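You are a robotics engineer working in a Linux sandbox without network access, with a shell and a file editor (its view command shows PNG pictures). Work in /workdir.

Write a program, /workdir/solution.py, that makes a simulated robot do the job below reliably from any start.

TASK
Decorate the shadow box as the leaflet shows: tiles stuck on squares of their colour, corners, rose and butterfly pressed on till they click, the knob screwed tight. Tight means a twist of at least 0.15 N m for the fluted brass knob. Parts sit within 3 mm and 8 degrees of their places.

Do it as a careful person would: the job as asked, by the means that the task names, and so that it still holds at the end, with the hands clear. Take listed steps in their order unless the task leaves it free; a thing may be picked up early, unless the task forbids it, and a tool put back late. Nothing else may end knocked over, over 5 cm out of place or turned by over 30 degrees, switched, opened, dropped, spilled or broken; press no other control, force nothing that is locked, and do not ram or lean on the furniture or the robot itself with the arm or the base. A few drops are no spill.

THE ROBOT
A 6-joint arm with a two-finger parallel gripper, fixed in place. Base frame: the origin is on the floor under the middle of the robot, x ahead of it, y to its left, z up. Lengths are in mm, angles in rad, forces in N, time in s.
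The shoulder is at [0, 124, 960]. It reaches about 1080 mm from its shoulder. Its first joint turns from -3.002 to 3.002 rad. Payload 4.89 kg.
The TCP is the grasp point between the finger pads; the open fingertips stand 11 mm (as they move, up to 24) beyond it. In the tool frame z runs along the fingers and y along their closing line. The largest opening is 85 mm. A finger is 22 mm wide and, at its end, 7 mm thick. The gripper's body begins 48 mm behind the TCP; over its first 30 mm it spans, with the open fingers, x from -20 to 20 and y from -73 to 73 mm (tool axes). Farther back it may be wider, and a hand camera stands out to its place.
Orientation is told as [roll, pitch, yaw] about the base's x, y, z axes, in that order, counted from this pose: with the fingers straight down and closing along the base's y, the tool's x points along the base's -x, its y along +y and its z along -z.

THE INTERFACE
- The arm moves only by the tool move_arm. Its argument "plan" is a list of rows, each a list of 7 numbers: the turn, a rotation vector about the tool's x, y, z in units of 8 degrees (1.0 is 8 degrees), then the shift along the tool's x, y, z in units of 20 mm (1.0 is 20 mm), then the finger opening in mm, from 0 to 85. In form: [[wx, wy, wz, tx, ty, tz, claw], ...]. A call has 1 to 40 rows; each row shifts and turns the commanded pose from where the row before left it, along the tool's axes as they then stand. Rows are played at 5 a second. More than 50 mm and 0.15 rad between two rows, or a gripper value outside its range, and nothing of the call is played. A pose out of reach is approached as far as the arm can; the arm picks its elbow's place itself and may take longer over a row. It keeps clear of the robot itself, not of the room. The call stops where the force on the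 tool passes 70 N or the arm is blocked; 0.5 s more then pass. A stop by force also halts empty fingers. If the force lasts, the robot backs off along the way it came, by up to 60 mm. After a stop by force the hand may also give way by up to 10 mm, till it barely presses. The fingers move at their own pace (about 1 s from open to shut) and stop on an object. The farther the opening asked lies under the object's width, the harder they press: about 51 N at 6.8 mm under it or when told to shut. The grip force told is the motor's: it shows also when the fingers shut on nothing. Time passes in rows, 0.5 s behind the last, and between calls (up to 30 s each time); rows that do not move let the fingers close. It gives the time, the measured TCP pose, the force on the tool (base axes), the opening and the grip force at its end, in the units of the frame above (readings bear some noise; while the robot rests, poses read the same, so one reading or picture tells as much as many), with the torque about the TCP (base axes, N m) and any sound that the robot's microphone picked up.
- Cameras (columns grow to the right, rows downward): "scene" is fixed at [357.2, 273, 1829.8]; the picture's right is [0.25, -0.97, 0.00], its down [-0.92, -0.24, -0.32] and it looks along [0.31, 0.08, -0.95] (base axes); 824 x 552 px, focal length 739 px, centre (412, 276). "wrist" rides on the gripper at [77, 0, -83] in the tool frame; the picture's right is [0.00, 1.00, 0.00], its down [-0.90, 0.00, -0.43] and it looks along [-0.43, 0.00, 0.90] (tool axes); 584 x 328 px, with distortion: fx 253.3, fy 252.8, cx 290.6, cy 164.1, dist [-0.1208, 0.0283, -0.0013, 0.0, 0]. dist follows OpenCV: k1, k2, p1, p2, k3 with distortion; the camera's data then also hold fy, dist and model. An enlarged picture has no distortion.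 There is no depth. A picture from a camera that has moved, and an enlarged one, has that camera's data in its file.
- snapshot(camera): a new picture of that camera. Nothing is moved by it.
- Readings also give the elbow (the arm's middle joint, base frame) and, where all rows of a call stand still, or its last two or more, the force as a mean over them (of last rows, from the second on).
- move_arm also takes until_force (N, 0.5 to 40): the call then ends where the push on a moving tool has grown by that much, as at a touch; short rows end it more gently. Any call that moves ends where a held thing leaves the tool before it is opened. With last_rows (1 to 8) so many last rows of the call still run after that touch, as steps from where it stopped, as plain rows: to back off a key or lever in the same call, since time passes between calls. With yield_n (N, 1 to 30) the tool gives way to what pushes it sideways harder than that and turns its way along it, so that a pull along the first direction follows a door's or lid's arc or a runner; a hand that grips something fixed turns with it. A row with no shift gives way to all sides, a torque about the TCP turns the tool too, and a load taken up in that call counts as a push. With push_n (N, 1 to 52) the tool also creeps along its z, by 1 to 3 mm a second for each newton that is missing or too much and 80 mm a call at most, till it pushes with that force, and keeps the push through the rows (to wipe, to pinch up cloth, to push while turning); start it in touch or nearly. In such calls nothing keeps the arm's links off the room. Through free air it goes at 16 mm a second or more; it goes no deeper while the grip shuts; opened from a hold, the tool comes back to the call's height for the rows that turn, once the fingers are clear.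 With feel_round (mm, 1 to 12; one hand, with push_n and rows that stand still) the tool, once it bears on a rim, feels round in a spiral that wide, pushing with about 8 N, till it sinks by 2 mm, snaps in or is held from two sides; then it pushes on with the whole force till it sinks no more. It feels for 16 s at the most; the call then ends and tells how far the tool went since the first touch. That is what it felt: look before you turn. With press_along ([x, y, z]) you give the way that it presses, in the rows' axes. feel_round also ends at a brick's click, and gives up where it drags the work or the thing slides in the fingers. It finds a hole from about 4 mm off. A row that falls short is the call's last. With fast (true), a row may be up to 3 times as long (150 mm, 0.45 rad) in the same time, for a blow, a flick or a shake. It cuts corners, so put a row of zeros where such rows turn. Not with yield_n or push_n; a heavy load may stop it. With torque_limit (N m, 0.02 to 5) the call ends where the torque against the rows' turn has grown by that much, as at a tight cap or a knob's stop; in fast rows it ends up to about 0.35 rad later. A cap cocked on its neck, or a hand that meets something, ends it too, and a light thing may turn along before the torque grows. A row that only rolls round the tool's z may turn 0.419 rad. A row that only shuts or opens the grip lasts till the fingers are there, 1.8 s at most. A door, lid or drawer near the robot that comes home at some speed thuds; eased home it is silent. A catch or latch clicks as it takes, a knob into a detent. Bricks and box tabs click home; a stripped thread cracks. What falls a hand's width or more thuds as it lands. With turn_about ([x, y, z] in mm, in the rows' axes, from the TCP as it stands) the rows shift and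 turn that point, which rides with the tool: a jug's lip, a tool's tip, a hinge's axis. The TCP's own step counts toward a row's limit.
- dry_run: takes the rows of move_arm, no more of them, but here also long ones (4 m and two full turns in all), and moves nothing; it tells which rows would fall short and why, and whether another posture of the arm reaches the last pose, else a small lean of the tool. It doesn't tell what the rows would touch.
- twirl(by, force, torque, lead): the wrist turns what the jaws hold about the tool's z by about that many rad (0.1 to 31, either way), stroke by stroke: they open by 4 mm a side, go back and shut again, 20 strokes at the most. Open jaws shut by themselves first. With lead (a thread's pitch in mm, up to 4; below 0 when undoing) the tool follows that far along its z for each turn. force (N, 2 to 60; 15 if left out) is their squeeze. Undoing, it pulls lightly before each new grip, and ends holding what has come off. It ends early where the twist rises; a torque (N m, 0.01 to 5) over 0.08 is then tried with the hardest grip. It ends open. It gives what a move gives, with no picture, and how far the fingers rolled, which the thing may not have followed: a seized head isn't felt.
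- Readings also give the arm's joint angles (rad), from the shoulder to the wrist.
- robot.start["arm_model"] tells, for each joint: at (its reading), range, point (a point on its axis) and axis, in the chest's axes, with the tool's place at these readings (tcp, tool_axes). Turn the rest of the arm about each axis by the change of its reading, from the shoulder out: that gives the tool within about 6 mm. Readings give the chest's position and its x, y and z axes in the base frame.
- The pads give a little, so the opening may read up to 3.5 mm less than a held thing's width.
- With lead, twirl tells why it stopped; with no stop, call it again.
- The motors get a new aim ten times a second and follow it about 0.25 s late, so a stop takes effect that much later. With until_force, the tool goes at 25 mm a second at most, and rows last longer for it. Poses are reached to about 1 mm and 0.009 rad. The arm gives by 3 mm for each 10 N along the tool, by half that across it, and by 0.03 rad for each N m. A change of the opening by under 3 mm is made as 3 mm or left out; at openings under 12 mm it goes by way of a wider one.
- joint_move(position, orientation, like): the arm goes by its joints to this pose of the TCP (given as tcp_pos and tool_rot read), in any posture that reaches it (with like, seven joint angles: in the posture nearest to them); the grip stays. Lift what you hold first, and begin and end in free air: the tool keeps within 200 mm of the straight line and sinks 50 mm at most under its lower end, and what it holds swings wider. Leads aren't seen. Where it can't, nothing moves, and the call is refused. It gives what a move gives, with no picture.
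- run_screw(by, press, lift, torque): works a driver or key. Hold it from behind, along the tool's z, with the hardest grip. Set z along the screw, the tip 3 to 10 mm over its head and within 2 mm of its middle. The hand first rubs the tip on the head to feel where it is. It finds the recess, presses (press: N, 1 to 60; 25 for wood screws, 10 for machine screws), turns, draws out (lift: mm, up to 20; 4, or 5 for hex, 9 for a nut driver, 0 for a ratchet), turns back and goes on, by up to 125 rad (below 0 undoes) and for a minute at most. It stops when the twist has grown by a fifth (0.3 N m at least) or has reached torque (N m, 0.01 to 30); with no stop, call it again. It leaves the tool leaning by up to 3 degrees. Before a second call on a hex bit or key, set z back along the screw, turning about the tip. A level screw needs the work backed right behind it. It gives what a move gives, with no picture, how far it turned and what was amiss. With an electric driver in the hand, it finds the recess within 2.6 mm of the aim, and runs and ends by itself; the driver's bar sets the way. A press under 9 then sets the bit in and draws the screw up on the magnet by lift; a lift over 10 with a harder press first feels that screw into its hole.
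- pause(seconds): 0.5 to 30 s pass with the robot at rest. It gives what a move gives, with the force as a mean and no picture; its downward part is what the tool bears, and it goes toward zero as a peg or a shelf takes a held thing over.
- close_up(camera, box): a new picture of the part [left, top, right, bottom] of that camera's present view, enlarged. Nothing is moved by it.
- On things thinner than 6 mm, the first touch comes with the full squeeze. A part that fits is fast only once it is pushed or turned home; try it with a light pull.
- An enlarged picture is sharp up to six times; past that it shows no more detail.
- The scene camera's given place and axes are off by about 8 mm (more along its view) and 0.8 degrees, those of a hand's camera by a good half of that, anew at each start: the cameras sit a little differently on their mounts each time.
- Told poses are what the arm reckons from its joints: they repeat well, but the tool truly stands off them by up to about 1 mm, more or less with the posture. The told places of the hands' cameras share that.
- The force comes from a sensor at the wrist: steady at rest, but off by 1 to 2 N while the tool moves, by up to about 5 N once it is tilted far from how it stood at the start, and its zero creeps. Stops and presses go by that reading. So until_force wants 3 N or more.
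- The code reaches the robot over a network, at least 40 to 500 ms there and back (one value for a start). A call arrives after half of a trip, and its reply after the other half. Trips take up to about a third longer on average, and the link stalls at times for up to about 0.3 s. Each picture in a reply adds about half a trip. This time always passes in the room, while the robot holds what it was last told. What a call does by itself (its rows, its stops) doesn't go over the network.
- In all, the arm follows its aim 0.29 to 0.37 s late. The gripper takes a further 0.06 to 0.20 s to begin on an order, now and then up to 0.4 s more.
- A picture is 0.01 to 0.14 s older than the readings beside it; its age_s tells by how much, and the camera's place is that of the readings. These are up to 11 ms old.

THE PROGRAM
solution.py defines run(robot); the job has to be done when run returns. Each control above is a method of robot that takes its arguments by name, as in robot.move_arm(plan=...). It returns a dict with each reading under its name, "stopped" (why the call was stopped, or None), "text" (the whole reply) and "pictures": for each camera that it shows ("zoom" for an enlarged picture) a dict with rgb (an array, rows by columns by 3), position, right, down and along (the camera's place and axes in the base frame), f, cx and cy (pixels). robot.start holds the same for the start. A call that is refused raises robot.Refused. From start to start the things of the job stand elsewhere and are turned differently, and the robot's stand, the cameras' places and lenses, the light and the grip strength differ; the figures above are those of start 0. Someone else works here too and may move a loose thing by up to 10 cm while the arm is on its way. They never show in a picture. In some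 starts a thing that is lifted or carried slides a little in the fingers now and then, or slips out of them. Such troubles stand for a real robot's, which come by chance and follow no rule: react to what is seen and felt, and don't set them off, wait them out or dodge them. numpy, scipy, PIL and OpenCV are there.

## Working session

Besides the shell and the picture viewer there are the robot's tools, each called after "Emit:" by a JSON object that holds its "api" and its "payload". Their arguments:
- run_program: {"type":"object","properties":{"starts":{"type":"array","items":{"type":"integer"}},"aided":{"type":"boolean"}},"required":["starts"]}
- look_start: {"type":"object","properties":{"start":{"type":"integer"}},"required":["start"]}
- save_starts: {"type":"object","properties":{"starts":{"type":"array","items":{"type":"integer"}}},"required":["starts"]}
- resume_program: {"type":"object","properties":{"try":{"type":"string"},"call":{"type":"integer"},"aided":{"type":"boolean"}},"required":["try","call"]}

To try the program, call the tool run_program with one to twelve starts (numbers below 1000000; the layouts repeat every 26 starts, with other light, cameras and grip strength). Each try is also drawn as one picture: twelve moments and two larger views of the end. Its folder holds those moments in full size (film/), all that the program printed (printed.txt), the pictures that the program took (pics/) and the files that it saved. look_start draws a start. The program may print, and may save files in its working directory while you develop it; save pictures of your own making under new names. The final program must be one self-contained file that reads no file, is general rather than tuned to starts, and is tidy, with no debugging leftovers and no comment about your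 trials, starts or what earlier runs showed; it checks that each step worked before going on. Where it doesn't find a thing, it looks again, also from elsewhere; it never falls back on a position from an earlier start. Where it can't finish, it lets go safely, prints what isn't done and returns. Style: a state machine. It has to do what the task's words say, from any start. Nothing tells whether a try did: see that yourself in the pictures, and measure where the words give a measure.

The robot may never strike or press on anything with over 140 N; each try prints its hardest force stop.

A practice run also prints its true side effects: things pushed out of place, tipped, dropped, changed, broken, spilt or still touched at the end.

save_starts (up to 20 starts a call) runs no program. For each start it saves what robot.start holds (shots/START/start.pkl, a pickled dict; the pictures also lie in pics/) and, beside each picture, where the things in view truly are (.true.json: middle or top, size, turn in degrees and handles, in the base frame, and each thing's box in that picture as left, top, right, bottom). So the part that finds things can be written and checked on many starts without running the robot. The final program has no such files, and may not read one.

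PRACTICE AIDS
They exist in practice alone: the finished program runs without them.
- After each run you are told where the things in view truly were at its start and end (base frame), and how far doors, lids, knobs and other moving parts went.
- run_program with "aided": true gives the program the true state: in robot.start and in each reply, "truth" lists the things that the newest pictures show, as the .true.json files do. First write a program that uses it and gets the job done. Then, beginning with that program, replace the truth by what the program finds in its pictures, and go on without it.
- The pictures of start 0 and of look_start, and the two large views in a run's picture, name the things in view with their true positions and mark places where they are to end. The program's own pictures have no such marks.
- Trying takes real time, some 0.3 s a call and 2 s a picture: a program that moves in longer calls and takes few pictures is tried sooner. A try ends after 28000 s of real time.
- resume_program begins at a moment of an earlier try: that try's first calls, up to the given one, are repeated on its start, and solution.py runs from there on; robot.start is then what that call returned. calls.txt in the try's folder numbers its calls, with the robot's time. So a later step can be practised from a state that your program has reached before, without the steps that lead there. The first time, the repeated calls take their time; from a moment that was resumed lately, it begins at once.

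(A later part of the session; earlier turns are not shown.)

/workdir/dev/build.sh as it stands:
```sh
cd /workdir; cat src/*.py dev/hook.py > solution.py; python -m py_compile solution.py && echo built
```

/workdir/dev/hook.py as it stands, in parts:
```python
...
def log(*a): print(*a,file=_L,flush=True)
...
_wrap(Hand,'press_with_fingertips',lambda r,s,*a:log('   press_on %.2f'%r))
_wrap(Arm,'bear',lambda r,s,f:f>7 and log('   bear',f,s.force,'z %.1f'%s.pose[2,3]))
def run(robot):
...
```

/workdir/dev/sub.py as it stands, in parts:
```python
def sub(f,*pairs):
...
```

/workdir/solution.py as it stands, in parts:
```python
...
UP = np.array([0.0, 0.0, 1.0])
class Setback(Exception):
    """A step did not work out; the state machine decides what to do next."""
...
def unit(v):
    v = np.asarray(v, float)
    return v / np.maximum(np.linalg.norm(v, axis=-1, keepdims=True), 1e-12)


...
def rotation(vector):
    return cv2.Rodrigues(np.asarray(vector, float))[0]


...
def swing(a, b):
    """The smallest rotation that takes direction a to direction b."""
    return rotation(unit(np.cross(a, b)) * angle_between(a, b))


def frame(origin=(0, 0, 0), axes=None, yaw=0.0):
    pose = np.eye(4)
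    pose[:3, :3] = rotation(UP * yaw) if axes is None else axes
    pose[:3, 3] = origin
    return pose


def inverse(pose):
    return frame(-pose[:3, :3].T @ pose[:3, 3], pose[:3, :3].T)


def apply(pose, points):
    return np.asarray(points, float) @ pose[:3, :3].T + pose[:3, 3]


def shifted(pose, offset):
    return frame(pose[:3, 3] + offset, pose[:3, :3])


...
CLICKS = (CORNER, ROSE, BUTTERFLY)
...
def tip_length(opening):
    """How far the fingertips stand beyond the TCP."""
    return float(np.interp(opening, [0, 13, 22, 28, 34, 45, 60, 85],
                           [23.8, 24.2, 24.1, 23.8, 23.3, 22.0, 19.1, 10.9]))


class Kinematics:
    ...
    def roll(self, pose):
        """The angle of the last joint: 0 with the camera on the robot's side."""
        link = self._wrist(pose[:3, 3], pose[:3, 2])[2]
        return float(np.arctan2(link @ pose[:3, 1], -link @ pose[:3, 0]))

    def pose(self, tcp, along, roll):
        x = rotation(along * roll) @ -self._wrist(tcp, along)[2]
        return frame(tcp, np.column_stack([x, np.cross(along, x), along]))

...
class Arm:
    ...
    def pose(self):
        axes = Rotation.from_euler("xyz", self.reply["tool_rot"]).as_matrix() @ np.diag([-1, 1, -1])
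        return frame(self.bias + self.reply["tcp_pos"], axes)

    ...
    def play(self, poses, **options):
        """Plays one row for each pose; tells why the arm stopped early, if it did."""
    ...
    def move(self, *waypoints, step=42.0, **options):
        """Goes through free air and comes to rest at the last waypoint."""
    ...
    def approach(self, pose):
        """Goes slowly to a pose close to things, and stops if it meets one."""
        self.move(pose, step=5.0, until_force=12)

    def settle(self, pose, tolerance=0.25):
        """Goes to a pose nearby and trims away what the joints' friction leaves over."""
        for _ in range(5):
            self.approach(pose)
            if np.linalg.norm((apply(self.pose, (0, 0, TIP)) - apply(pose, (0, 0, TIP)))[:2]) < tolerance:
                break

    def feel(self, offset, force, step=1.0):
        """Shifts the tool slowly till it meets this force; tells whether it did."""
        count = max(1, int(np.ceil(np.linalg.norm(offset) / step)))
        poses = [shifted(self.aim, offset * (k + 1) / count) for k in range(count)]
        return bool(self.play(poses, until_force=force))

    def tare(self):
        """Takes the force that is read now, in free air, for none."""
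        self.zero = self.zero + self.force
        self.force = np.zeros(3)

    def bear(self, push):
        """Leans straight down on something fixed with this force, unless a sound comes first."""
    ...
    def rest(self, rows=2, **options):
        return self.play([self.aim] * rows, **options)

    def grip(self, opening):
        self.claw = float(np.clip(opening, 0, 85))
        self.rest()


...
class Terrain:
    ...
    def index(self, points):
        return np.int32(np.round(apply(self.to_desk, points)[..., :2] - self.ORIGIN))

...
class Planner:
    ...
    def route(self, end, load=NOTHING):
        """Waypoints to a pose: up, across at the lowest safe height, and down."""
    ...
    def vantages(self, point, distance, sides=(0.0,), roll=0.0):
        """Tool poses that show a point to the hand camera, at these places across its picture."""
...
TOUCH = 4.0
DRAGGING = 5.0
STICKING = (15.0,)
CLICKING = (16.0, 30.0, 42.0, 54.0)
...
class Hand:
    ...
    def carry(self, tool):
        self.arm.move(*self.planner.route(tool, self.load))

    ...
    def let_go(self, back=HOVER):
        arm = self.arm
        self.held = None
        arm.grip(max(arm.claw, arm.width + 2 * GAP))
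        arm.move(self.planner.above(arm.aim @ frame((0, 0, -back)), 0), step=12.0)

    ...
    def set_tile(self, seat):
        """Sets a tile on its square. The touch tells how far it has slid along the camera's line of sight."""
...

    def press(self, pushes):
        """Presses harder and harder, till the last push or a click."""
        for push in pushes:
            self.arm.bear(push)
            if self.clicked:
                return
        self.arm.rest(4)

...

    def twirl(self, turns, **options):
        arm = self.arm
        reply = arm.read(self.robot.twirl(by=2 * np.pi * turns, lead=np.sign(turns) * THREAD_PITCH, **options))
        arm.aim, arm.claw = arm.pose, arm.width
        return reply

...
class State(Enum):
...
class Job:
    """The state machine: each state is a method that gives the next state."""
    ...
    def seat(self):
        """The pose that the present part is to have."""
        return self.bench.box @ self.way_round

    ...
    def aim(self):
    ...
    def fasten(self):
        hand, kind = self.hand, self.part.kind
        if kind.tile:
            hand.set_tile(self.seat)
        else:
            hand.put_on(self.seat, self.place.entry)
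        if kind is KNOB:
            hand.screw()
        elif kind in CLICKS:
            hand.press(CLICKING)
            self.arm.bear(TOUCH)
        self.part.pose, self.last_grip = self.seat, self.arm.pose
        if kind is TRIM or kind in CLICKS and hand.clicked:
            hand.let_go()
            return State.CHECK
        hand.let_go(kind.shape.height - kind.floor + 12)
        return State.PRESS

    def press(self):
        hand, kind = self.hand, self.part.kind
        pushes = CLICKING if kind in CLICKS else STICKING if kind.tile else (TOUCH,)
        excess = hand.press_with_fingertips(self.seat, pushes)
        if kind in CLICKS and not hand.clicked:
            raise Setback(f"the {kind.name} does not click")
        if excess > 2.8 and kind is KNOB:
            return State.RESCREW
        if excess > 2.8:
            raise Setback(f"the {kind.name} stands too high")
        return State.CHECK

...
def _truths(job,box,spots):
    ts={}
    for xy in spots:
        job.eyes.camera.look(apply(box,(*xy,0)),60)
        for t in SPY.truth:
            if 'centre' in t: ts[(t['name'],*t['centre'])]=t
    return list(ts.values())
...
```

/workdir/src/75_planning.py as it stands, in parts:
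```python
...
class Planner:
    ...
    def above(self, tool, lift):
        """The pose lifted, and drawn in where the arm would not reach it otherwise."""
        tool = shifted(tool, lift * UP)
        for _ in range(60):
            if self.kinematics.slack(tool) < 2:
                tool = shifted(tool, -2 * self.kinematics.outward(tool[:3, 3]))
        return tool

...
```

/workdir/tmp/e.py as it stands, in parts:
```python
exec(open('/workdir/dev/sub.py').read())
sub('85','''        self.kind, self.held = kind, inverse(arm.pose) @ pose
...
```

```bash
cd /workdir; cat > dev/stick.py <<'EOF'

CAP=3000
_survey=Job.survey
def _s(j):
    r=_survey(j); b=j.bench
    b.places=b.places[:10]
    return r
Job.survey=_s
TREAT=[('tip',5),('shove',15),('side',0),('tip',8),('down',35),('tip',3),('tip',1.5),('drop',0),('shove',6),('gripped',20)]; DONE=[]
def _tip(j):
    arm=j.arm; arm.grip(0)
    axes=swing(arm.aim[:3,2],-UP)@arm.aim[:3,:3]; tool=frame(apply(j.seat,(9+tip_length(0))*UP),axes)
    arm.approach(shifted(tool,10*UP)); arm.approach(shifted(tool,2*UP)); arm.rest(); arm.tare()
def _to(arm,f):
    for k in range(20):
        if arm.force[2]>f-1: break
        arm.play([shifted(arm.aim,-(0.35 if f<9 else 1.5)*UP)]*3)
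def _f(j):
    h=j.hand; arm=j.arm; how,f=TREAT[len(DONE)%10]; note=''
    if how=='gripped':
        h.set_tile(j.seat); arm.bear(f)
    else:
        tool=j.seat@inverse(h.held); arm.approach(shifted(tool,18*UP)); arm.settle(shifted(tool,2*UP))
    y=arm.pose[:3,1]*[1,1,0]; j.part.pose=j.seat
    if how=='side':
        arm.grip(28); b=arm.aim
        for d in (3,3.6,4.2,4.8,0,-1.5,-2.2,-2.9,-3.5,0): arm.play([shifted(b,d*y)]*6)
    h.let_go(20)
    if how in('tip','down','shove'):
        _tip(j); _to(arm,f); arm.rest(4)
        if how=='down': arm.bear(5); arm.rest(4)
        if how=='shove': arm.play([shifted(arm.aim,1.5*y)]*3)
        note='[%.1f/%.1f]'%(arm.force[2],np.linalg.norm(arm.force[:2]))
        arm.move(shifted(arm.aim,30*UP),step=5)
    arm.grip(70); DONE.append((how+note,j.place)); j.place.done=True; j.effort=0
    return State.CHOOSE
Job.fasten=_f
def _score(job):
    b=job.bench; arm=job.arm; K=arm.kinematics; box=b.box
    def read():
        arm.claw=85; arm.move(*job.planner.route(job.planner.vantages(b.box[:3,3],420)[0]))
        ts=_truths(job,b.box,[(-103,-60),(60,-103),(-103,60),(-60,-103)]); tb=[t for t in ts if 'gessoed' in t['name']][0]; box=frame((*tb['centre'][:2],tb['foot_top_z'][0]+36),yaw=np.radians(tb['yaw']))
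        return [min(np.linalg.norm(apply(box@p.seat,(0,0,4.5))-t['centre']) for t in ts) for how,p in DONE]
    before=read()
    tool=min([box@frame((103,0,5),rotation(UP*(k+.5)*np.pi)@np.diag([-1,1,-1])) for k in range(2)],key=lambda t:abs(K.roll(t)))
    arm.claw=70; job.hand.carry(shifted(tool,60*UP)); arm.move(tool,step=10); arm.grip(30); held=inverse(tool)@box
    up=shifted(box,170*UP-130*b.desk[:3,0]); arm.move(shifted(tool,60*UP),up@inverse(held),step=10)
    arm.play([up@frame(axes=rotation(unit([1,-1,0])*np.radians(a)))@inverse(held) for a in [*range(0,51,3),*[51]*6,*range(51,-1,-3)]])
    arm.move(shifted(tool,60*UP),shifted(tool,15*UP),step=10); arm.feel(-25*UP,8); arm.grip(70); arm.move(shifted(tool,60*UP))
    print('TILT',' '.join('%s:%.0f>%.0f'%(how,x,y) for (how,p),x,y in zip(DONE,before,read())))
EOF
sh dev/build.sh; cat dev/stick.py >> solution.py; python -c "import solution"
```

```text
built
```

Emit:
{"api": "run_program", "payload": {"starts": [142,169,175,194,195,201], "aided": true}}

```text
start 142: the program ran to its end; ended at 974 s after 447 calls; force stops 0; side effects: sb tile0 broken; sb tile9 broken; picture: runs/033_start142/film.png
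truly, at the start (base frame, mm): gessoed shadow box middle [570.0, 409.0, 758.0], turned -7.0 degrees; teal pearl tile middle [611.0, 230.0, 739.0], turned -140.0 degrees; pink pearl tile middle [698.0, 232.0, 739.0], turned 12.0 degrees; teal pearl tile middle [653.0, 23.0, 743.0], turned 14.0 degrees; pink pearl tile middle [728.0, 64.0, 743.0], turned -18.0 degrees; teal pearl tile middle [611.0, 51.0, 743.0], turned 94.0 degrees; pink pearl tile middle [604.0, 118.0, 743.0], turned -117.0 degrees; teal pearl tile middle [464.0, 178.0, 743.0], turned -119.0 degrees; pink pearl tile middle [678.0, 162.0, 743.0], turned -69.0 degrees; teal pearl tile middle [705.0, 13.0, 740.0], turned -103.0 degrees; pink pearl tile middle [495.0, 34.0, 743.0], turned 162.0 degrees; filigree corner middle [617.0, 840.0, 736.0], turned -3.0 degrees; filigree corner middle [467.0, 725.0, 744.0], turned 170.0 degrees; filigree corner middle [454.0, 636.0, 746.0], turned -50.0 degrees; filigree corner middle [543.0, 663.0, 744.0], turned 180.0 degrees; brass keyhole trim middle [782.0, 743.0, 734.0], turned 141.0 degrees
truly, at the end (base frame, mm): gessoed shadow box middle [570.0, 407.0, 758.0], turned -7.0 degrees; teal pearl tile middle [-8798.0, -108.0, -59999.0], turned -139.0 degrees; pink pearl tile middle [465.0, 389.0, 770.0], turned -97.0 degrees; teal pearl tile middle [468.0, 419.0, 771.0], turned 83.0 degrees; pink pearl tile middle [472.0, 448.0, 770.0], turned -7.0 degrees; teal pearl tile middle [530.0, 308.0, 771.0], turned 84.0 degrees; pink pearl tile middle [414.0, 139.0, 734.0], turned -12.0 degrees; teal pearl tile middle [588.0, 301.0, 770.0], turned -97.0 degrees; pink pearl tile middle [499.0, 312.0, 770.0], turned -96.0 degrees; teal pearl tile middle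 [461.0, 359.0, 771.0], turned 83.0 degrees; pink pearl tile middle [-8808.0, 8896.0, -59999.0], turned -164.0 degrees; filigree corner middle [617.0, 840.0, 736.0], turned -3.0 degrees; filigree corner middle [467.0, 725.0, 744.0], turned 170.0 degrees; filigree corner middle [454.0, 636.0, 746.0], turned -50.0 degrees; filigree corner middle [543.0, 663.0, 744.0], turned 180.0 degrees; brass keyhole trim middle [782.0, 743.0, 734.0], turned 141.0 degrees
PICK: the teal tile is not where it was
The box is decorated.
TILT tip[4.8/0.8]:1>1 shove[16.0/5.8]:1>29 side:1>28 tip[7.3/1.9]:1>1 down[4.7/1.9]:1>1 tip[2.9/0.5]:1>2 tip[2.4/0.5]:1>2 drop:1>31 shove[4.8/3.0]:1>1 gripped:1>1

start 169: the program ran to its end; ended at 804 s after 468 calls; force stops 0; side effects: sb tile0 on the floor; sb tile1 broken; sb tile4 broken; picture: runs/033_start169/film.png
truly, at the start (base frame, mm): gessoed shadow box middle [657.0, -82.0, 758.0], turned -2.0 degrees; teal pearl tile middle [720.0, -288.0, 743.0], turned -116.0 degrees; pink pearl tile middle [661.0, -323.0, 743.0], turned 152.0 degrees; teal pearl tile middle [822.0, -485.0, 740.0], turned -61.0 degrees; pink pearl tile middle [599.0, -444.0, 743.0], turned 5.0 degrees; teal pearl tile middle [808.0, -397.0, 743.0], turned 59.0 degrees; pink pearl tile middle [836.0, -353.0, 740.0], turned -71.0 degrees; teal pearl tile middle [792.0, -312.0, 743.0], turned -154.0 degrees; pink pearl tile middle [538.0, -413.0, 738.0], turned 170.0 degrees; teal pearl tile middle [716.0, -403.0, 743.0], turned 53.0 degrees; pink pearl tile middle [604.0, -383.0, 743.0], turned -30.0 degrees; filigree corner middle [552.0, 271.0, 746.0], turned -2.0 degrees; filigree corner middle [728.0, 324.0, 736.0], turned 96.0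 degrees; filigree corner middle [627.0, 245.0, 744.0], turned 161.0 degrees; filigree corner middle [542.0, 146.0, 742.0], turned 26.0 degrees; brass keyhole trim middle [758.0, 130.0, 742.0], turned 40.0 degrees
truly, at the end (base frame, mm): gessoed shadow box middle [658.0, -83.0, 758.0], turned -2.0 degrees; teal pearl tile middle [407.0, -142.0, 4.0], turned 144.0 degrees; pink pearl tile middle [-8699.0, 393.0, -59998.0], turned -176.0 degrees; teal pearl tile middle [557.0, -19.0, 770.0], turned -92.0 degrees; pink pearl tile middle [558.0, -49.0, 771.0], turned 88.0 degrees; teal pearl tile middle [-8699.0, 3393.0, -60000.0], turned -161.0 degrees; pink pearl tile middle [554.0, -108.0, 770.0], turned -92.0 degrees; teal pearl tile middle [553.0, -138.0, 770.0], turned 87.0 degrees; pink pearl tile middle [655.0, -185.0, 770.0], turned 178.0 degrees; teal pearl tile middle [685.0, -187.0, 771.0], turned 88.0 degrees; pink pearl tile middle [594.0, -184.0, 771.0], turned -2.0 degrees; filigree corner middle [552.0, 271.0, 746.0], turned -2.0 degrees; filigree corner middle [728.0, 324.0, 736.0], turned 96.0 degrees; filigree corner middle [627.0, 245.0, 744.0], turned 161.0 degrees; filigree corner middle [542.0, 146.0, 742.0], turned 26.0 degrees; brass keyhole trim middle [758.0, 130.0, 742.0], turned 40.0 degrees
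The box is decorated.
TILT tip[5.5/1.1]:1>2 shove[15.1/3.5]:1>29 side:1>1 tip[7.1/1.4]:1>1 down[4.7/1.6]:1>30 tip[2.7/0.2]:1>1 tip[1.1/0.0]:1>1 drop:1>29 shove[6.4/3.6]:1>1 gripped:1>1

start 175: the program ran to its end; ended at 816 s after 420 calls; force stops 0; side effects: sb tile5 on the floor; sb tile2 broken; sb tile4 broken; picture: runs/033_start175/film.png
truly, at the start (base frame, mm): gessoed shadow box middle [515.0, 382.0, 758.0], turned -9.0 degrees; teal pearl tile middle [641.0, 195.0, 743.0], turned -86.0 degrees; pink pearl tile middle [384.0, 158.0, 734.0], turned 178.0 degrees; teal pearl tile middle [665.0, 58.0, 743.0], turned -101.0 degrees; pink pearl tile middle [424.0, 105.0, 743.0], turned 142.0 degrees; teal pearl tile middle [700.0, 140.0, 734.0], turned 124.0 degrees; pink pearl tile middle [538.0, 137.0, 743.0], turned -168.0 degrees; teal pearl tile middle [549.0, 200.0, 743.0], turned -60.0 degrees; pink pearl tile middle [467.0, 208.0, 743.0], turned 9.0 degrees; teal pearl tile middle [647.0, 127.0, 743.0], turned -27.0 degrees; pink pearl tile middle [548.0, 37.0, 743.0], turned 101.0 degrees; filigree corner middle [419.0, 718.0, 744.0], turned 60.0 degrees; filigree corner middle [395.0, 615.0, 744.0], turned 169.0 degrees; filigree corner middle [572.0, 738.0, 744.0], turned -40.0 degrees; filigree corner middle [487.0, 834.0, 736.0], turned 50.0 degrees; brass keyhole trim middle [645.0, 680.0, 742.0], turned -90.0 degrees
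truly, at the end (base frame, mm): gessoed shadow box middle [514.0, 382.0, 758.0], turned -9.0 degrees; teal pearl tile middle [468.0, 285.0, 771.0], turned -99.0 degrees; pink pearl tile middle [417.0, 428.0, 770.0], turned -99.0 degrees; teal pearl tile middle [-8849.0, 1896.0, -59999.0], turned -131.0 degrees; pink pearl tile middle [556.0, 271.0, 771.0], turned 171.0 degrees; teal pearl tile middle [-8849.0, 3896.0, -60000.0], turned 23.0 degrees; pink pearl tile middle [291.0, 187.0, 4.0], turned 172.0 degrees; teal pearl tile middle [528.0, 275.0, 770.0], turned -100.0 degrees; pink pearl tile middle [407.0, 368.0, 770.0], turned 81.0 degrees; teal pearl tile middle [403.0, 339.0, 770.0], turned -9.0 degrees; pink pearl tile middle [439.0, 290.0, 770.0], turned 81.0 degrees; filigree corner middle [419.0, 718.0, 744.0], turned 60.0 degrees; filigree corner middle [395.0, 615.0, 744.0], turned 169.0 degrees; filigree corner middle [572.0, 738.0, 744.0], turned -40.0 degrees; filigree corner middle [487.0, 834.0, 736.0], turned 50.0 degrees; brass keyhole trim middle [645.0, 680.0, 742.0], turned -90.0 degrees
The box is decorated.
TILT tip[5.7/0.9]:1>1 shove[17.3/6.5]:1>1 side:1>30 tip[8.5/2.1]:1>1 down[4.9/1.9]:1>1 tip[2.3/0.3]:1>1 tip[1.7/0.4]:1>1 drop:1>30 shove[4.8/2.7]:1>1 gripped:1>30

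start 194: the program ran to its end; ended at 761 s after 424 calls; force stops 0; side effects: sb tile7 on the floor; sb tile2 broken; sb tile8 broken; picture: runs/033_start194/film.png
truly, at the start (base frame, mm): gessoed shadow box middle [570.0, 409.0, 758.0], turned -7.0 degrees; teal pearl tile middle [611.0, 230.0, 739.0], turned -140.0 degrees; pink pearl tile middle [698.0, 232.0, 739.0], turned 12.0 degrees; teal pearl tile middle [653.0, 23.0, 743.0], turned 14.0 degrees; pink pearl tile middle [728.0, 64.0, 743.0], turned -18.0 degrees; teal pearl tile middle [611.0, 51.0, 743.0], turned 94.0 degrees; pink pearl tile middle [604.0, 118.0, 743.0], turned -117.0 degrees; teal pearl tile middle [464.0, 178.0, 743.0], turned -119.0 degrees; pink pearl tile middle [678.0, 162.0, 743.0], turned -69.0 degrees; teal pearl tile middle [705.0, 13.0, 740.0], turned -103.0 degrees; pink pearl tile middle [495.0, 34.0, 743.0], turned 162.0 degrees; filigree corner middle [618.0, 840.0, 736.0], turned -3.0 degrees; filigree corner middle [467.0, 725.0, 744.0], turned 170.0 degrees; filigree corner middle [454.0, 636.0, 746.0], turned -50.0 degrees; filigree corner middle [543.0, 663.0, 744.0], turned 180.0 degrees; brass keyhole trim middle [783.0, 743.0, 734.0], turned 141.0 degrees
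truly, at the end (base frame, mm): gessoed shadow box middle [570.0, 408.0, 758.0], turned -7.0 degrees; teal pearl tile middle [475.0, 480.0, 770.0], turned 173.0 degrees; pink pearl tile middle [464.0, 390.0, 770.0], turned -96.0 degrees; teal pearl tile middle [-8799.0, 1896.0, -59999.0], turned 5.0 degrees; pink pearl tile middle [472.0, 450.0, 771.0], turned 83.0 degrees; teal pearl tile middle [529.0, 309.0, 771.0], turned 83.0 degrees; pink pearl tile middle [499.0, 313.0, 771.0], turned -97.0 degrees; teal pearl tile middle [588.0, 302.0, 770.0], turned -97.0 degrees; teal pearl tile middle [-8797.0, 7902.0, -60003.0], turned 100.0 degrees; pink pearl tile middle [618.0, 299.0, 771.0], turned 174.0 degrees; filigree corner middle [618.0, 840.0, 736.0], turned -3.0 degrees; filigree corner middle [467.0, 725.0, 744.0], turned 170.0 degrees; filigree corner middle [454.0, 636.0, 746.0], turned -50.0 degrees; filigree corner middle [543.0, 663.0, 744.0], turned 180.0 degrees; brass keyhole trim middle [783.0, 743.0, 734.0], turned 141.0 degrees; fluted brass knob middle [537.0, 830.0, 746.0], turned 146.0 degrees
The box is decorated.

start 195: the program ran to its end; ended at 761 s after 453 calls; force stops 0; side effects: sb tile1 on the floor; sb tile4 broken; picture: runs/033_start195/film.png
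truly, at the start (base frame, mm): gessoed shadow box middle [657.0, -82.0, 758.0], turned -2.0 degrees; teal pearl tile middle [720.0, -288.0, 743.0], turned -116.0 degrees; pink pearl tile middle [661.0, -323.0, 743.0], turned 152.0 degrees; teal pearl tile middle [822.0, -485.0, 740.0], turned -61.0 degrees; pink pearl tile middle [599.0, -444.0, 743.0], turned 5.0 degrees; teal pearl tile middle [808.0, -397.0, 743.0], turned 59.0 degrees; pink pearl tile middle [836.0, -353.0, 740.0], turned -71.0 degrees; teal pearl tile middle [792.0, -312.0, 743.0], turned -154.0 degrees; pink pearl tile middle [538.0, -413.0, 738.0], turned 170.0 degrees; teal pearl tile middle [716.0, -403.0, 743.0], turned 53.0 degrees; pink pearl tile middle [604.0, -383.0, 743.0], turned -30.0 degrees; filigree corner middle [552.0, 271.0, 746.0], turned -2.0 degrees; filigree corner middle [728.0, 324.0, 736.0], turned 96.0 degrees; filigree corner middle [627.0, 245.0, 744.0], turned 161.0 degrees; filigree corner middle [542.0, 146.0, 742.0], turned 26.0 degrees; brass keyhole trim middle [758.0, 130.0, 742.0], turned 40.0 degrees
truly, at the end (base frame, mm): gessoed shadow box middle [658.0, -82.0, 763.0], turned -2.0 degrees; pink pearl tile middle [243.0, -370.0, 4.0], turned -132.0 degrees; teal pearl tile middle [558.0, -18.0, 773.0], turned -93.0 degrees; pink pearl tile middle [556.0, -48.0, 774.0], turned 88.0 degrees; teal pearl tile middle [-8700.0, 3393.0, -59998.0], turned -23.0 degrees; pink pearl tile middle [653.0, -185.0, 779.0], turned -93.0 degrees; teal pearl tile middle [623.0, -184.0, 779.0], turned 177.0 degrees; pink pearl tile middle [593.0, -183.0, 779.0], turned 178.0 degrees; teal pearl tile middle [551.0, -137.0, 778.0], turned 87.0 degrees; pink pearl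 tile middle [554.0, -108.0, 777.0], turned -93.0 degrees; filigree corner middle [552.0, 271.0, 746.0], turned -2.0 degrees; filigree corner middle [728.0, 324.0, 736.0], turned 96.0 degrees; filigree corner middle [627.0, 245.0, 744.0], turned 161.0 degrees; filigree corner middle [542.0, 146.0, 742.0], turned 26.0 degrees; brass keyhole trim middle [758.0, 130.0, 742.0], turned 40.0 degrees; fluted brass knob middle [635.0, 140.0, 754.0], turned 147.0 degrees
The box is decorated.
TILT tip[5.5/1.0]:1>4 shove[15.2/3.0]:2>62 side:1>33 tip[7.9/1.7]:2>8 down[6.4/1.3]:1>9 tip[2.4/0.8]:1>9 tip[2.2/0.5]:1>9 drop:1>30 shove[6.3/3.9]:1>3 gripped:1>7

start 201: the program ran to its end; ended at 729 s after 443 calls; force stops 0; side effects: sb tile5 on the floor; sb tile6 on the floor; sb tile2 broken; sb tile4 broken; picture: runs/033_start201/film.png
truly, at the start (base frame, mm): gessoed shadow box middle [515.0, 382.0, 758.0], turned -9.0 degrees; teal pearl tile middle [641.0, 195.0, 743.0], turned -86.0 degrees; pink pearl tile middle [384.0, 158.0, 734.0], turned 178.0 degrees; teal pearl tile middle [665.0, 58.0, 743.0], turned -101.0 degrees; pink pearl tile middle [424.0, 105.0, 743.0], turned 142.0 degrees; teal pearl tile middle [700.0, 140.0, 734.0], turned 124.0 degrees; pink pearl tile middle [538.0, 137.0, 743.0], turned -168.0 degrees; teal pearl tile middle [549.0, 200.0, 743.0], turned -60.0 degrees; pink pearl tile middle [467.0, 208.0, 743.0], turned 9.0 degrees; teal pearl tile middle [647.0, 127.0, 743.0], turned -27.0 degrees; pink pearl tile middle [548.0, 37.0, 743.0], turned 101.0 degrees; filigree corner middle [419.0, 718.0, 744.0], turned 60.0 degrees; filigree corner middle [395.0, 615.0, 744.0], turned 169.0 degrees; filigree corner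 middle [572.0, 738.0, 744.0], turned -40.0 degrees; filigree corner middle [487.0, 834.0, 736.0], turned 50.0 degrees; brass keyhole trim middle [645.0, 680.0, 742.0], turned -90.0 degrees
truly, at the end (base frame, mm): gessoed shadow box middle [514.0, 382.0, 758.0], turned -9.0 degrees; teal pearl tile middle [469.0, 285.0, 770.0], turned -100.0 degrees; pink pearl tile middle [417.0, 428.0, 770.0], turned -100.0 degrees; teal pearl tile middle [-8849.0, 1896.0, -59999.0], turned -145.0 degrees; pink pearl tile middle [557.0, 271.0, 771.0], turned 171.0 degrees; teal pearl tile middle [-8849.0, 3896.0, -59999.0], turned 32.0 degrees; pink pearl tile middle [408.0, 370.0, 771.0], turned 81.0 degrees; teal pearl tile middle [404.0, 340.0, 770.0], turned -9.0 degrees; pink pearl tile middle [439.0, 290.0, 771.0], turned 80.0 degrees; filigree corner middle [419.0, 718.0, 744.0], turned 60.0 degrees; filigree corner middle [395.0, 615.0, 744.0], turned 169.0 degrees; filigree corner middle [572.0, 738.0, 744.0], turned -40.0 degrees; filigree corner middle [487.0, 834.0, 736.0], turned 50.0 degrees; brass keyhole trim middle [645.0, 680.0, 742.0], turned -90.0 degrees; fluted brass knob middle [520.0, 608.0, 754.0], turned 90.0 degrees; resin rose middle [391.0, 833.0, 738.0], turned -107.0 degrees
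The box is decorated.
TILT tip[5.4/0.4]:1>1 shove[15.1/5.9]:1>30 side:1>29 tip[8.1/1.7]:1>1 down[5.6/3.0]:1>1 tip[2.5/0.7]:1>2 tip[2.1/0.2]:1>1 drop:1>30 shove[4.8/2.8]:1>28 gripped:2>2
```

```bash
cd /workdir; cat dev/sub.py; python - <<'EOF'
exec(open('dev/sub.py').read())
sub('85','STICKING = (15.0,)','STICKING = 3.5  # a harder press rubs sideways and tears the glue',
('    def press(self, pushes):','    def twirl('),'''    def press_home(self):
        """Presses harder and harder, till the last push or a click."""
        for push in CLICKING:
            self.arm.bear(push)
            if self.clicked:
                return
        self.arm.rest(4)

    def press_with_fingertips(self, seat):
        """Presses on the part that was just let go, and tells by how much it then stands too high."""
        arm = self.arm
        arm.grip(0)
        axes = swing(arm.aim[:3, 2], -UP) @ arm.aim[:3, :3]
        tool = frame(apply(seat, (self.kind.shape.height + tip_length(0)) * UP), axes)
        arm.approach(shifted(tool, 13 * UP))
        arm.tare()
        arm.feel(-11 * UP, TOUCH, step=1.5)
        arm.rest()
        arm.bear(STICKING)
        arm.rest(4)
        if arm.pose[2, 3] < tool[2, 3] - 4:
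            raise Setback(f"the {self.kind.name} is not under the fingertips")
        if self.kind in CLICKS:
            self.press_home()
        excess = arm.pose[2, 3] - tool[2, 3]
        arm.move(self.planner.above(arm.aim, 30), step=5.0)
        arm.grip(70)
        return excess

''')
sub('90','hand.press(CLICKING)','hand.press_home()','''        pushes = CLICKING if kind in CLICKS else STICKING if kind.tile else (TOUCH,)
        excess = hand.press_with_fingertips(self.seat, pushes)''','        excess = hand.press_with_fingertips(self.seat)')
s=open('dev/stick.py').read()
a=s.index('TREAT='); b=s.index('\n',a)
s=s[:a]+"TREAT=[('shove',15),('gripped',25)]*5; DONE=[]"+s[b:]
s=s.replace("h.set_tile(j.seat); arm.bear(f)","h.set_tile(j.seat); arm.bear(f); arm.play([shifted(arm.aim,1.5*arm.pose[:3,1]*[1,1,0])]*3); arm.bear(4)")
s=s.replace("    arm.grip(70); DONE.append","    h.press_with_fingertips(j.seat); DONE.append")
open('dev/stick.py','w').write(s)
s=open('dev/hook.py').read()
s=s.replace("f>7 and log('   bear'","(f>7 or f==STICKING) and log('   bear'")
open('dev/hook.py','w').write(s)
EOF
grep -n "def above" -A8 src/75_planning.py; sh dev/build.sh; cat dev/stick.py >> solution.py; python -c "import solution"
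```

```text
def sub(f,*pairs):
    import glob
    f=glob.glob('/workdir/src/'+f+'*')[0] if f[0].isdigit() else f
    s=open(f).read()
    for a,b in zip(pairs[::2],pairs[1::2]):
        if isinstance(a,tuple):
            i=s.index(a[0]); j=s.index(a[1],i+1) if a[1] else len(s); s=s[:i]+b+s[j:]
        else:
            assert a in s,(f,a); s=s.replace(a,b)
    open(f,'w').write(s)
63:    def above(self, tool, lift):
64-        """The pose lifted, and drawn in where the arm would not reach it otherwise."""
65-        tool = shifted(tool, lift * UP)
66-        for _ in range(60):
67-            if self.kinematics.slack(tool) < 2:
68-                tool = shifted(tool, -2 * self.kinematics.outward(tool[:3, 3]))
69-        return tool
70-
71-    def route(self, end, load=NOTHING):
built
```

Emit:
{"api": "run_program", "payload": {"starts": [142,169,175,201], "aided": true}}

```text
start 142: the program ran to its end; ended at 1099 s after 519 calls; force stops 0; side effects: none; picture: runs/034_start142/film.png
truly, at the start (base frame, mm): gessoed shadow box middle [570.0, 409.0, 758.0], turned -7.0 degrees; teal pearl tile middle [611.0, 230.0, 739.0], turned -140.0 degrees; pink pearl tile middle [698.0, 232.0, 739.0], turned 12.0 degrees; teal pearl tile middle [653.0, 23.0, 743.0], turned 14.0 degrees; pink pearl tile middle [728.0, 64.0, 743.0], turned -18.0 degrees; teal pearl tile middle [611.0, 51.0, 743.0], turned 94.0 degrees; pink pearl tile middle [604.0, 118.0, 743.0], turned -117.0 degrees; teal pearl tile middle [464.0, 178.0, 743.0], turned -119.0 degrees; pink pearl tile middle [678.0, 162.0, 743.0], turned -69.0 degrees; teal pearl tile middle [705.0, 13.0, 740.0], turned -103.0 degrees; pink pearl tile middle [495.0, 34.0, 743.0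], turned 162.0 degrees; filigree corner middle [617.0, 840.0, 736.0], turned -3.0 degrees; filigree corner middle [467.0, 725.0, 744.0], turned 170.0 degrees; filigree corner middle [454.0, 636.0, 746.0], turned -50.0 degrees; filigree corner middle [543.0, 663.0, 744.0], turned 180.0 degrees; brass keyhole trim middle [782.0, 743.0, 734.0], turned 141.0 degrees
truly, at the end (base frame, mm): gessoed shadow box middle [570.0, 408.0, 758.0], turned -7.0 degrees; teal pearl tile middle [475.0, 480.0, 771.0], turned 173.0 degrees; pink pearl tile middle [464.0, 390.0, 771.0], turned -97.0 degrees; teal pearl tile middle [467.0, 419.0, 770.0], turned 83.0 degrees; pink pearl tile middle [471.0, 450.0, 770.0], turned 83.0 degrees; teal pearl tile middle [528.0, 310.0, 770.0], turned 84.0 degrees; pink pearl tile middle [558.0, 306.0, 771.0], turned -96.0 degrees; teal pearl tile middle [587.0, 302.0, 770.0], turned -97.0 degrees; pink pearl tile middle [498.0, 313.0, 771.0], turned -96.0 degrees; teal pearl tile middle [461.0, 360.0, 770.0], turned 83.0 degrees; pink pearl tile middle [617.0, 299.0, 771.0], turned 173.0 degrees; filigree corner middle [617.0, 840.0, 736.0], turned -3.0 degrees; filigree corner middle [467.0, 725.0, 744.0], turned 170.0 degrees; filigree corner middle [454.0, 636.0, 746.0], turned -50.0 degrees; filigree corner middle [543.0, 663.0, 744.0], turned 180.0 degrees; brass keyhole trim middle [782.0, 743.0, 734.0], turned 141.0 degrees
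The box is decorated.
TILT shove[16.8/5.9]:1>1 gripped:1>1 shove[17.6/5.6]:1>1 gripped:1>1 shove[15.0/6.6]:1>1 gripped:1>1 shove[18.9/7.0]:1>1 gripped:1>2 shove[15.5/2.8]:1>1 gripped:1>1

start 169: the program ran to its end; ended at 939 s after 548 calls; force stops 0; side effects: none; picture: runs/034_start169/film.png
truly, at the start (base frame, mm): gessoed shadow box middle [657.0, -82.0, 758.0], turned -2.0 degrees; teal pearl tile middle [720.0, -288.0, 743.0], turned -116.0 degrees; pink pearl tile middle [661.0, -323.0, 743.0], turned 152.0 degrees; teal pearl tile middle [822.0, -485.0, 740.0], turned -61.0 degrees; pink pearl tile middle [599.0, -444.0, 743.0], turned 5.0 degrees; teal pearl tile middle [808.0, -397.0, 743.0], turned 59.0 degrees; pink pearl tile middle [836.0, -353.0, 740.0], turned -71.0 degrees; teal pearl tile middle [792.0, -312.0, 743.0], turned -154.0 degrees; pink pearl tile middle [538.0, -413.0, 738.0], turned 170.0 degrees; teal pearl tile middle [716.0, -403.0, 743.0], turned 53.0 degrees; pink pearl tile middle [604.0, -383.0, 743.0], turned -30.0 degrees; filigree corner middle [552.0, 271.0, 746.0], turned -2.0 degrees; filigree corner middle [728.0, 324.0, 736.0], turned 96.0 degrees; filigree corner middle [627.0, 245.0, 744.0], turned 161.0 degrees; filigree corner middle [542.0, 146.0, 742.0], turned 26.0 degrees; brass keyhole trim middle [758.0, 130.0, 742.0], turned 40.0 degrees
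truly, at the end (base frame, mm): gessoed shadow box middle [657.0, -83.0, 758.0], turned -2.0 degrees; teal pearl tile middle [624.0, -183.0, 770.0], turned -92.0 degrees; pink pearl tile middle [714.0, -188.0, 770.0], turned 178.0 degrees; teal pearl tile middle [557.0, -18.0, 771.0], turned -92.0 degrees; pink pearl tile middle [557.0, -49.0, 770.0], turned 87.0 degrees; teal pearl tile middle [555.0, -80.0, 771.0], turned -2.0 degrees; pink pearl tile middle [554.0, -108.0, 771.0], turned -92.0 degrees; teal pearl tile middle [553.0, -139.0, 770.0], turned 88.0 degrees; pink pearl tile middle [653.0, -185.0, 770.0], turned 178.0 degrees; teal pearl tile middle [682.0, -187.0, 770.0], turned 88.0 degrees; pink pearl tile middle [594.0, -184.0, 770.0], turned -2.0 degrees; filigree corner middle [552.0, 271.0, 746.0], turned -2.0 degrees; filigree corner middle [728.0, 324.0, 736.0], turned 96.0 degrees; filigree corner middle [627.0, 245.0, 744.0], turned 161.0 degrees; filigree corner middle [542.0, 146.0, 742.0], turned 26.0 degrees; brass keyhole trim middle [758.0, 130.0, 742.0], turned 40.0 degrees
The box is decorated.
TILT shove[15.8/3.9]:1>2 gripped:1>1 shove[15.2/3.9]:1>1 gripped:1>2 shove[14.2/3.3]:2>2 gripped:1>1 shove[13.7/2.9]:1>1 gripped:1>1 shove[16.8/7.5]:1>2 gripped:1>1

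start 175: the program ran to its end; ended at 1008 s after 516 calls; force stops 0; side effects: none; picture: runs/034_start175/film.png
truly, at the start (base frame, mm): gessoed shadow box middle [515.0, 382.0, 758.0], turned -9.0 degrees; teal pearl tile middle [641.0, 195.0, 743.0], turned -86.0 degrees; pink pearl tile middle [384.0, 158.0, 734.0], turned 178.0 degrees; teal pearl tile middle [665.0, 58.0, 743.0], turned -101.0 degrees; pink pearl tile middle [424.0, 105.0, 743.0], turned 142.0 degrees; teal pearl tile middle [700.0, 140.0, 734.0], turned 124.0 degrees; pink pearl tile middle [538.0, 137.0, 743.0], turned -168.0 degrees; teal pearl tile middle [549.0, 200.0, 743.0], turned -60.0 degrees; pink pearl tile middle [467.0, 208.0, 743.0], turned 9.0 degrees; teal pearl tile middle [647.0, 127.0, 743.0], turned -27.0 degrees; pink pearl tile middle [548.0, 37.0, 743.0], turned 101.0 degrees; filigree corner middle [419.0, 718.0, 744.0], turned 60.0 degrees; filigree corner middle [395.0, 615.0, 744.0], turned 169.0 degrees; filigree corner middle [572.0, 738.0, 744.0], turned -40.0 degrees; filigree corner middle [487.0, 834.0, 736.0], turned 50.0 degrees; brass keyhole trim middle [645.0, 680.0, 742.0], turned -90.0 degrees
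truly, at the end (base frame, mm): gessoed shadow box middle [515.0, 381.0, 758.0], turned -9.0 degrees; teal pearl tile middle [468.0, 285.0, 770.0], turned -99.0 degrees; pink pearl tile middle [418.0, 428.0, 771.0], turned -99.0 degrees; teal pearl tile middle [413.0, 398.0, 770.0], turned -9.0 degrees; pink pearl tile middle [557.0, 270.0, 770.0], turned 171.0 degrees; teal pearl tile middle [422.0, 456.0, 771.0], turned 171.0 degrees; pink pearl tile middle [498.0, 280.0, 771.0], turned 171.0 degrees; teal pearl tile middle [528.0, 275.0, 771.0], turned -99.0 degrees; pink pearl tile middle [407.0, 369.0, 770.0], turned 82.0 degrees; teal pearl tile middle [404.0, 338.0, 770.0], turned -10.0 degrees; pink pearl tile middle [439.0, 289.0, 771.0], turned 81.0 degrees; filigree corner middle [419.0, 718.0, 744.0], turned 60.0 degrees; filigree corner middle [395.0, 615.0, 744.0], turned 169.0 degrees; filigree corner middle [572.0, 738.0, 744.0], turned -40.0 degrees; filigree corner middle [487.0, 834.0, 736.0], turned 50.0 degrees; brass keyhole trim middle [645.0, 680.0, 742.0], turned -90.0 degrees
The box is decorated.
TILT shove[17.9/3.7]:1>1 gripped:1>1 shove[17.8/7.3]:2>1 gripped:1>2 shove[19.6/6.4]:2>1 gripped:1>1 shove[16.5/2.1]:1>1 gripped:3>1 shove[16.7/2.7]:1>1 gripped:1>2

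start 201: the program ran to its end; ended at 866 s after 523 calls; force stops 0; side effects: none; picture: runs/034_start201/film.png
truly, at the start (base frame, mm): gessoed shadow box middle [515.0, 382.0, 758.0], turned -9.0 degrees; teal pearl tile middle [641.0, 195.0, 743.0], turned -86.0 degrees; pink pearl tile middle [384.0, 158.0, 734.0], turned 178.0 degrees; teal pearl tile middle [665.0, 58.0, 743.0], turned -101.0 degrees; pink pearl tile middle [424.0, 105.0, 743.0], turned 142.0 degrees; teal pearl tile middle [700.0, 140.0, 734.0], turned 124.0 degrees; pink pearl tile middle [538.0, 137.0, 743.0], turned -168.0 degrees; teal pearl tile middle [549.0, 200.0, 743.0], turned -60.0 degrees; pink pearl tile middle [467.0, 208.0, 743.0], turned 9.0 degrees; teal pearl tile middle [647.0, 127.0, 743.0], turned -27.0 degrees; pink pearl tile middle [548.0, 37.0, 743.0], turned 101.0 degrees; filigree corner middle [419.0, 718.0, 744.0], turned 60.0 degrees; filigree corner middle [395.0, 615.0, 744.0], turned 169.0 degrees; filigree corner middle [572.0, 738.0, 744.0], turned -40.0 degrees; filigree corner middle [487.0, 834.0, 736.0], turned 50.0 degrees; brass keyhole trim middle [645.0, 680.0, 742.0], turned -90.0 degrees
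truly, at the end (base frame, mm): gessoed shadow box middle [514.0, 382.0, 758.0], turned -10.0 degrees; teal pearl tile middle [467.0, 286.0, 771.0], turned -100.0 degrees; pink pearl tile middle [417.0, 430.0, 770.0], turned -100.0 degrees; teal pearl tile middle [413.0, 398.0, 770.0], turned -7.0 degrees; pink pearl tile middle [555.0, 270.0, 770.0], turned 170.0 degrees; teal pearl tile middle [422.0, 459.0, 771.0], turned 170.0 degrees; pink pearl tile middle [496.0, 281.0, 770.0], turned 170.0 degrees; teal pearl tile middle [525.0, 276.0, 770.0], turned -100.0 degrees; pink pearl tile middle [408.0, 370.0, 771.0], turned 80.0 degrees; teal pearl tile middle [403.0, 341.0, 770.0], turned -9.0 degrees; pink pearl tile middle [437.0, 290.0, 770.0], turned 80.0 degrees; filigree corner middle [419.0, 718.0, 744.0], turned 60.0 degrees; filigree corner middle [395.0, 615.0, 744.0], turned 169.0 degrees; filigree corner middle [572.0, 738.0, 744.0], turned -40.0 degrees; filigree corner middle [487.0, 834.0, 736.0], turned 50.0 degrees; brass keyhole trim middle [645.0, 680.0, 742.0], turned -90.0 degrees
The box is decorated.
TILT shove[17.6/8.6]:1>1 gripped:2>1 shove[18.6/5.9]:1>1 gripped:1>1 shove[19.1/7.2]:1>1 gripped:1>1 shove[13.6/1.4]:2>1 gripped:2>1 shove[14.9/1.1]:1>2 gripped:1>1
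```

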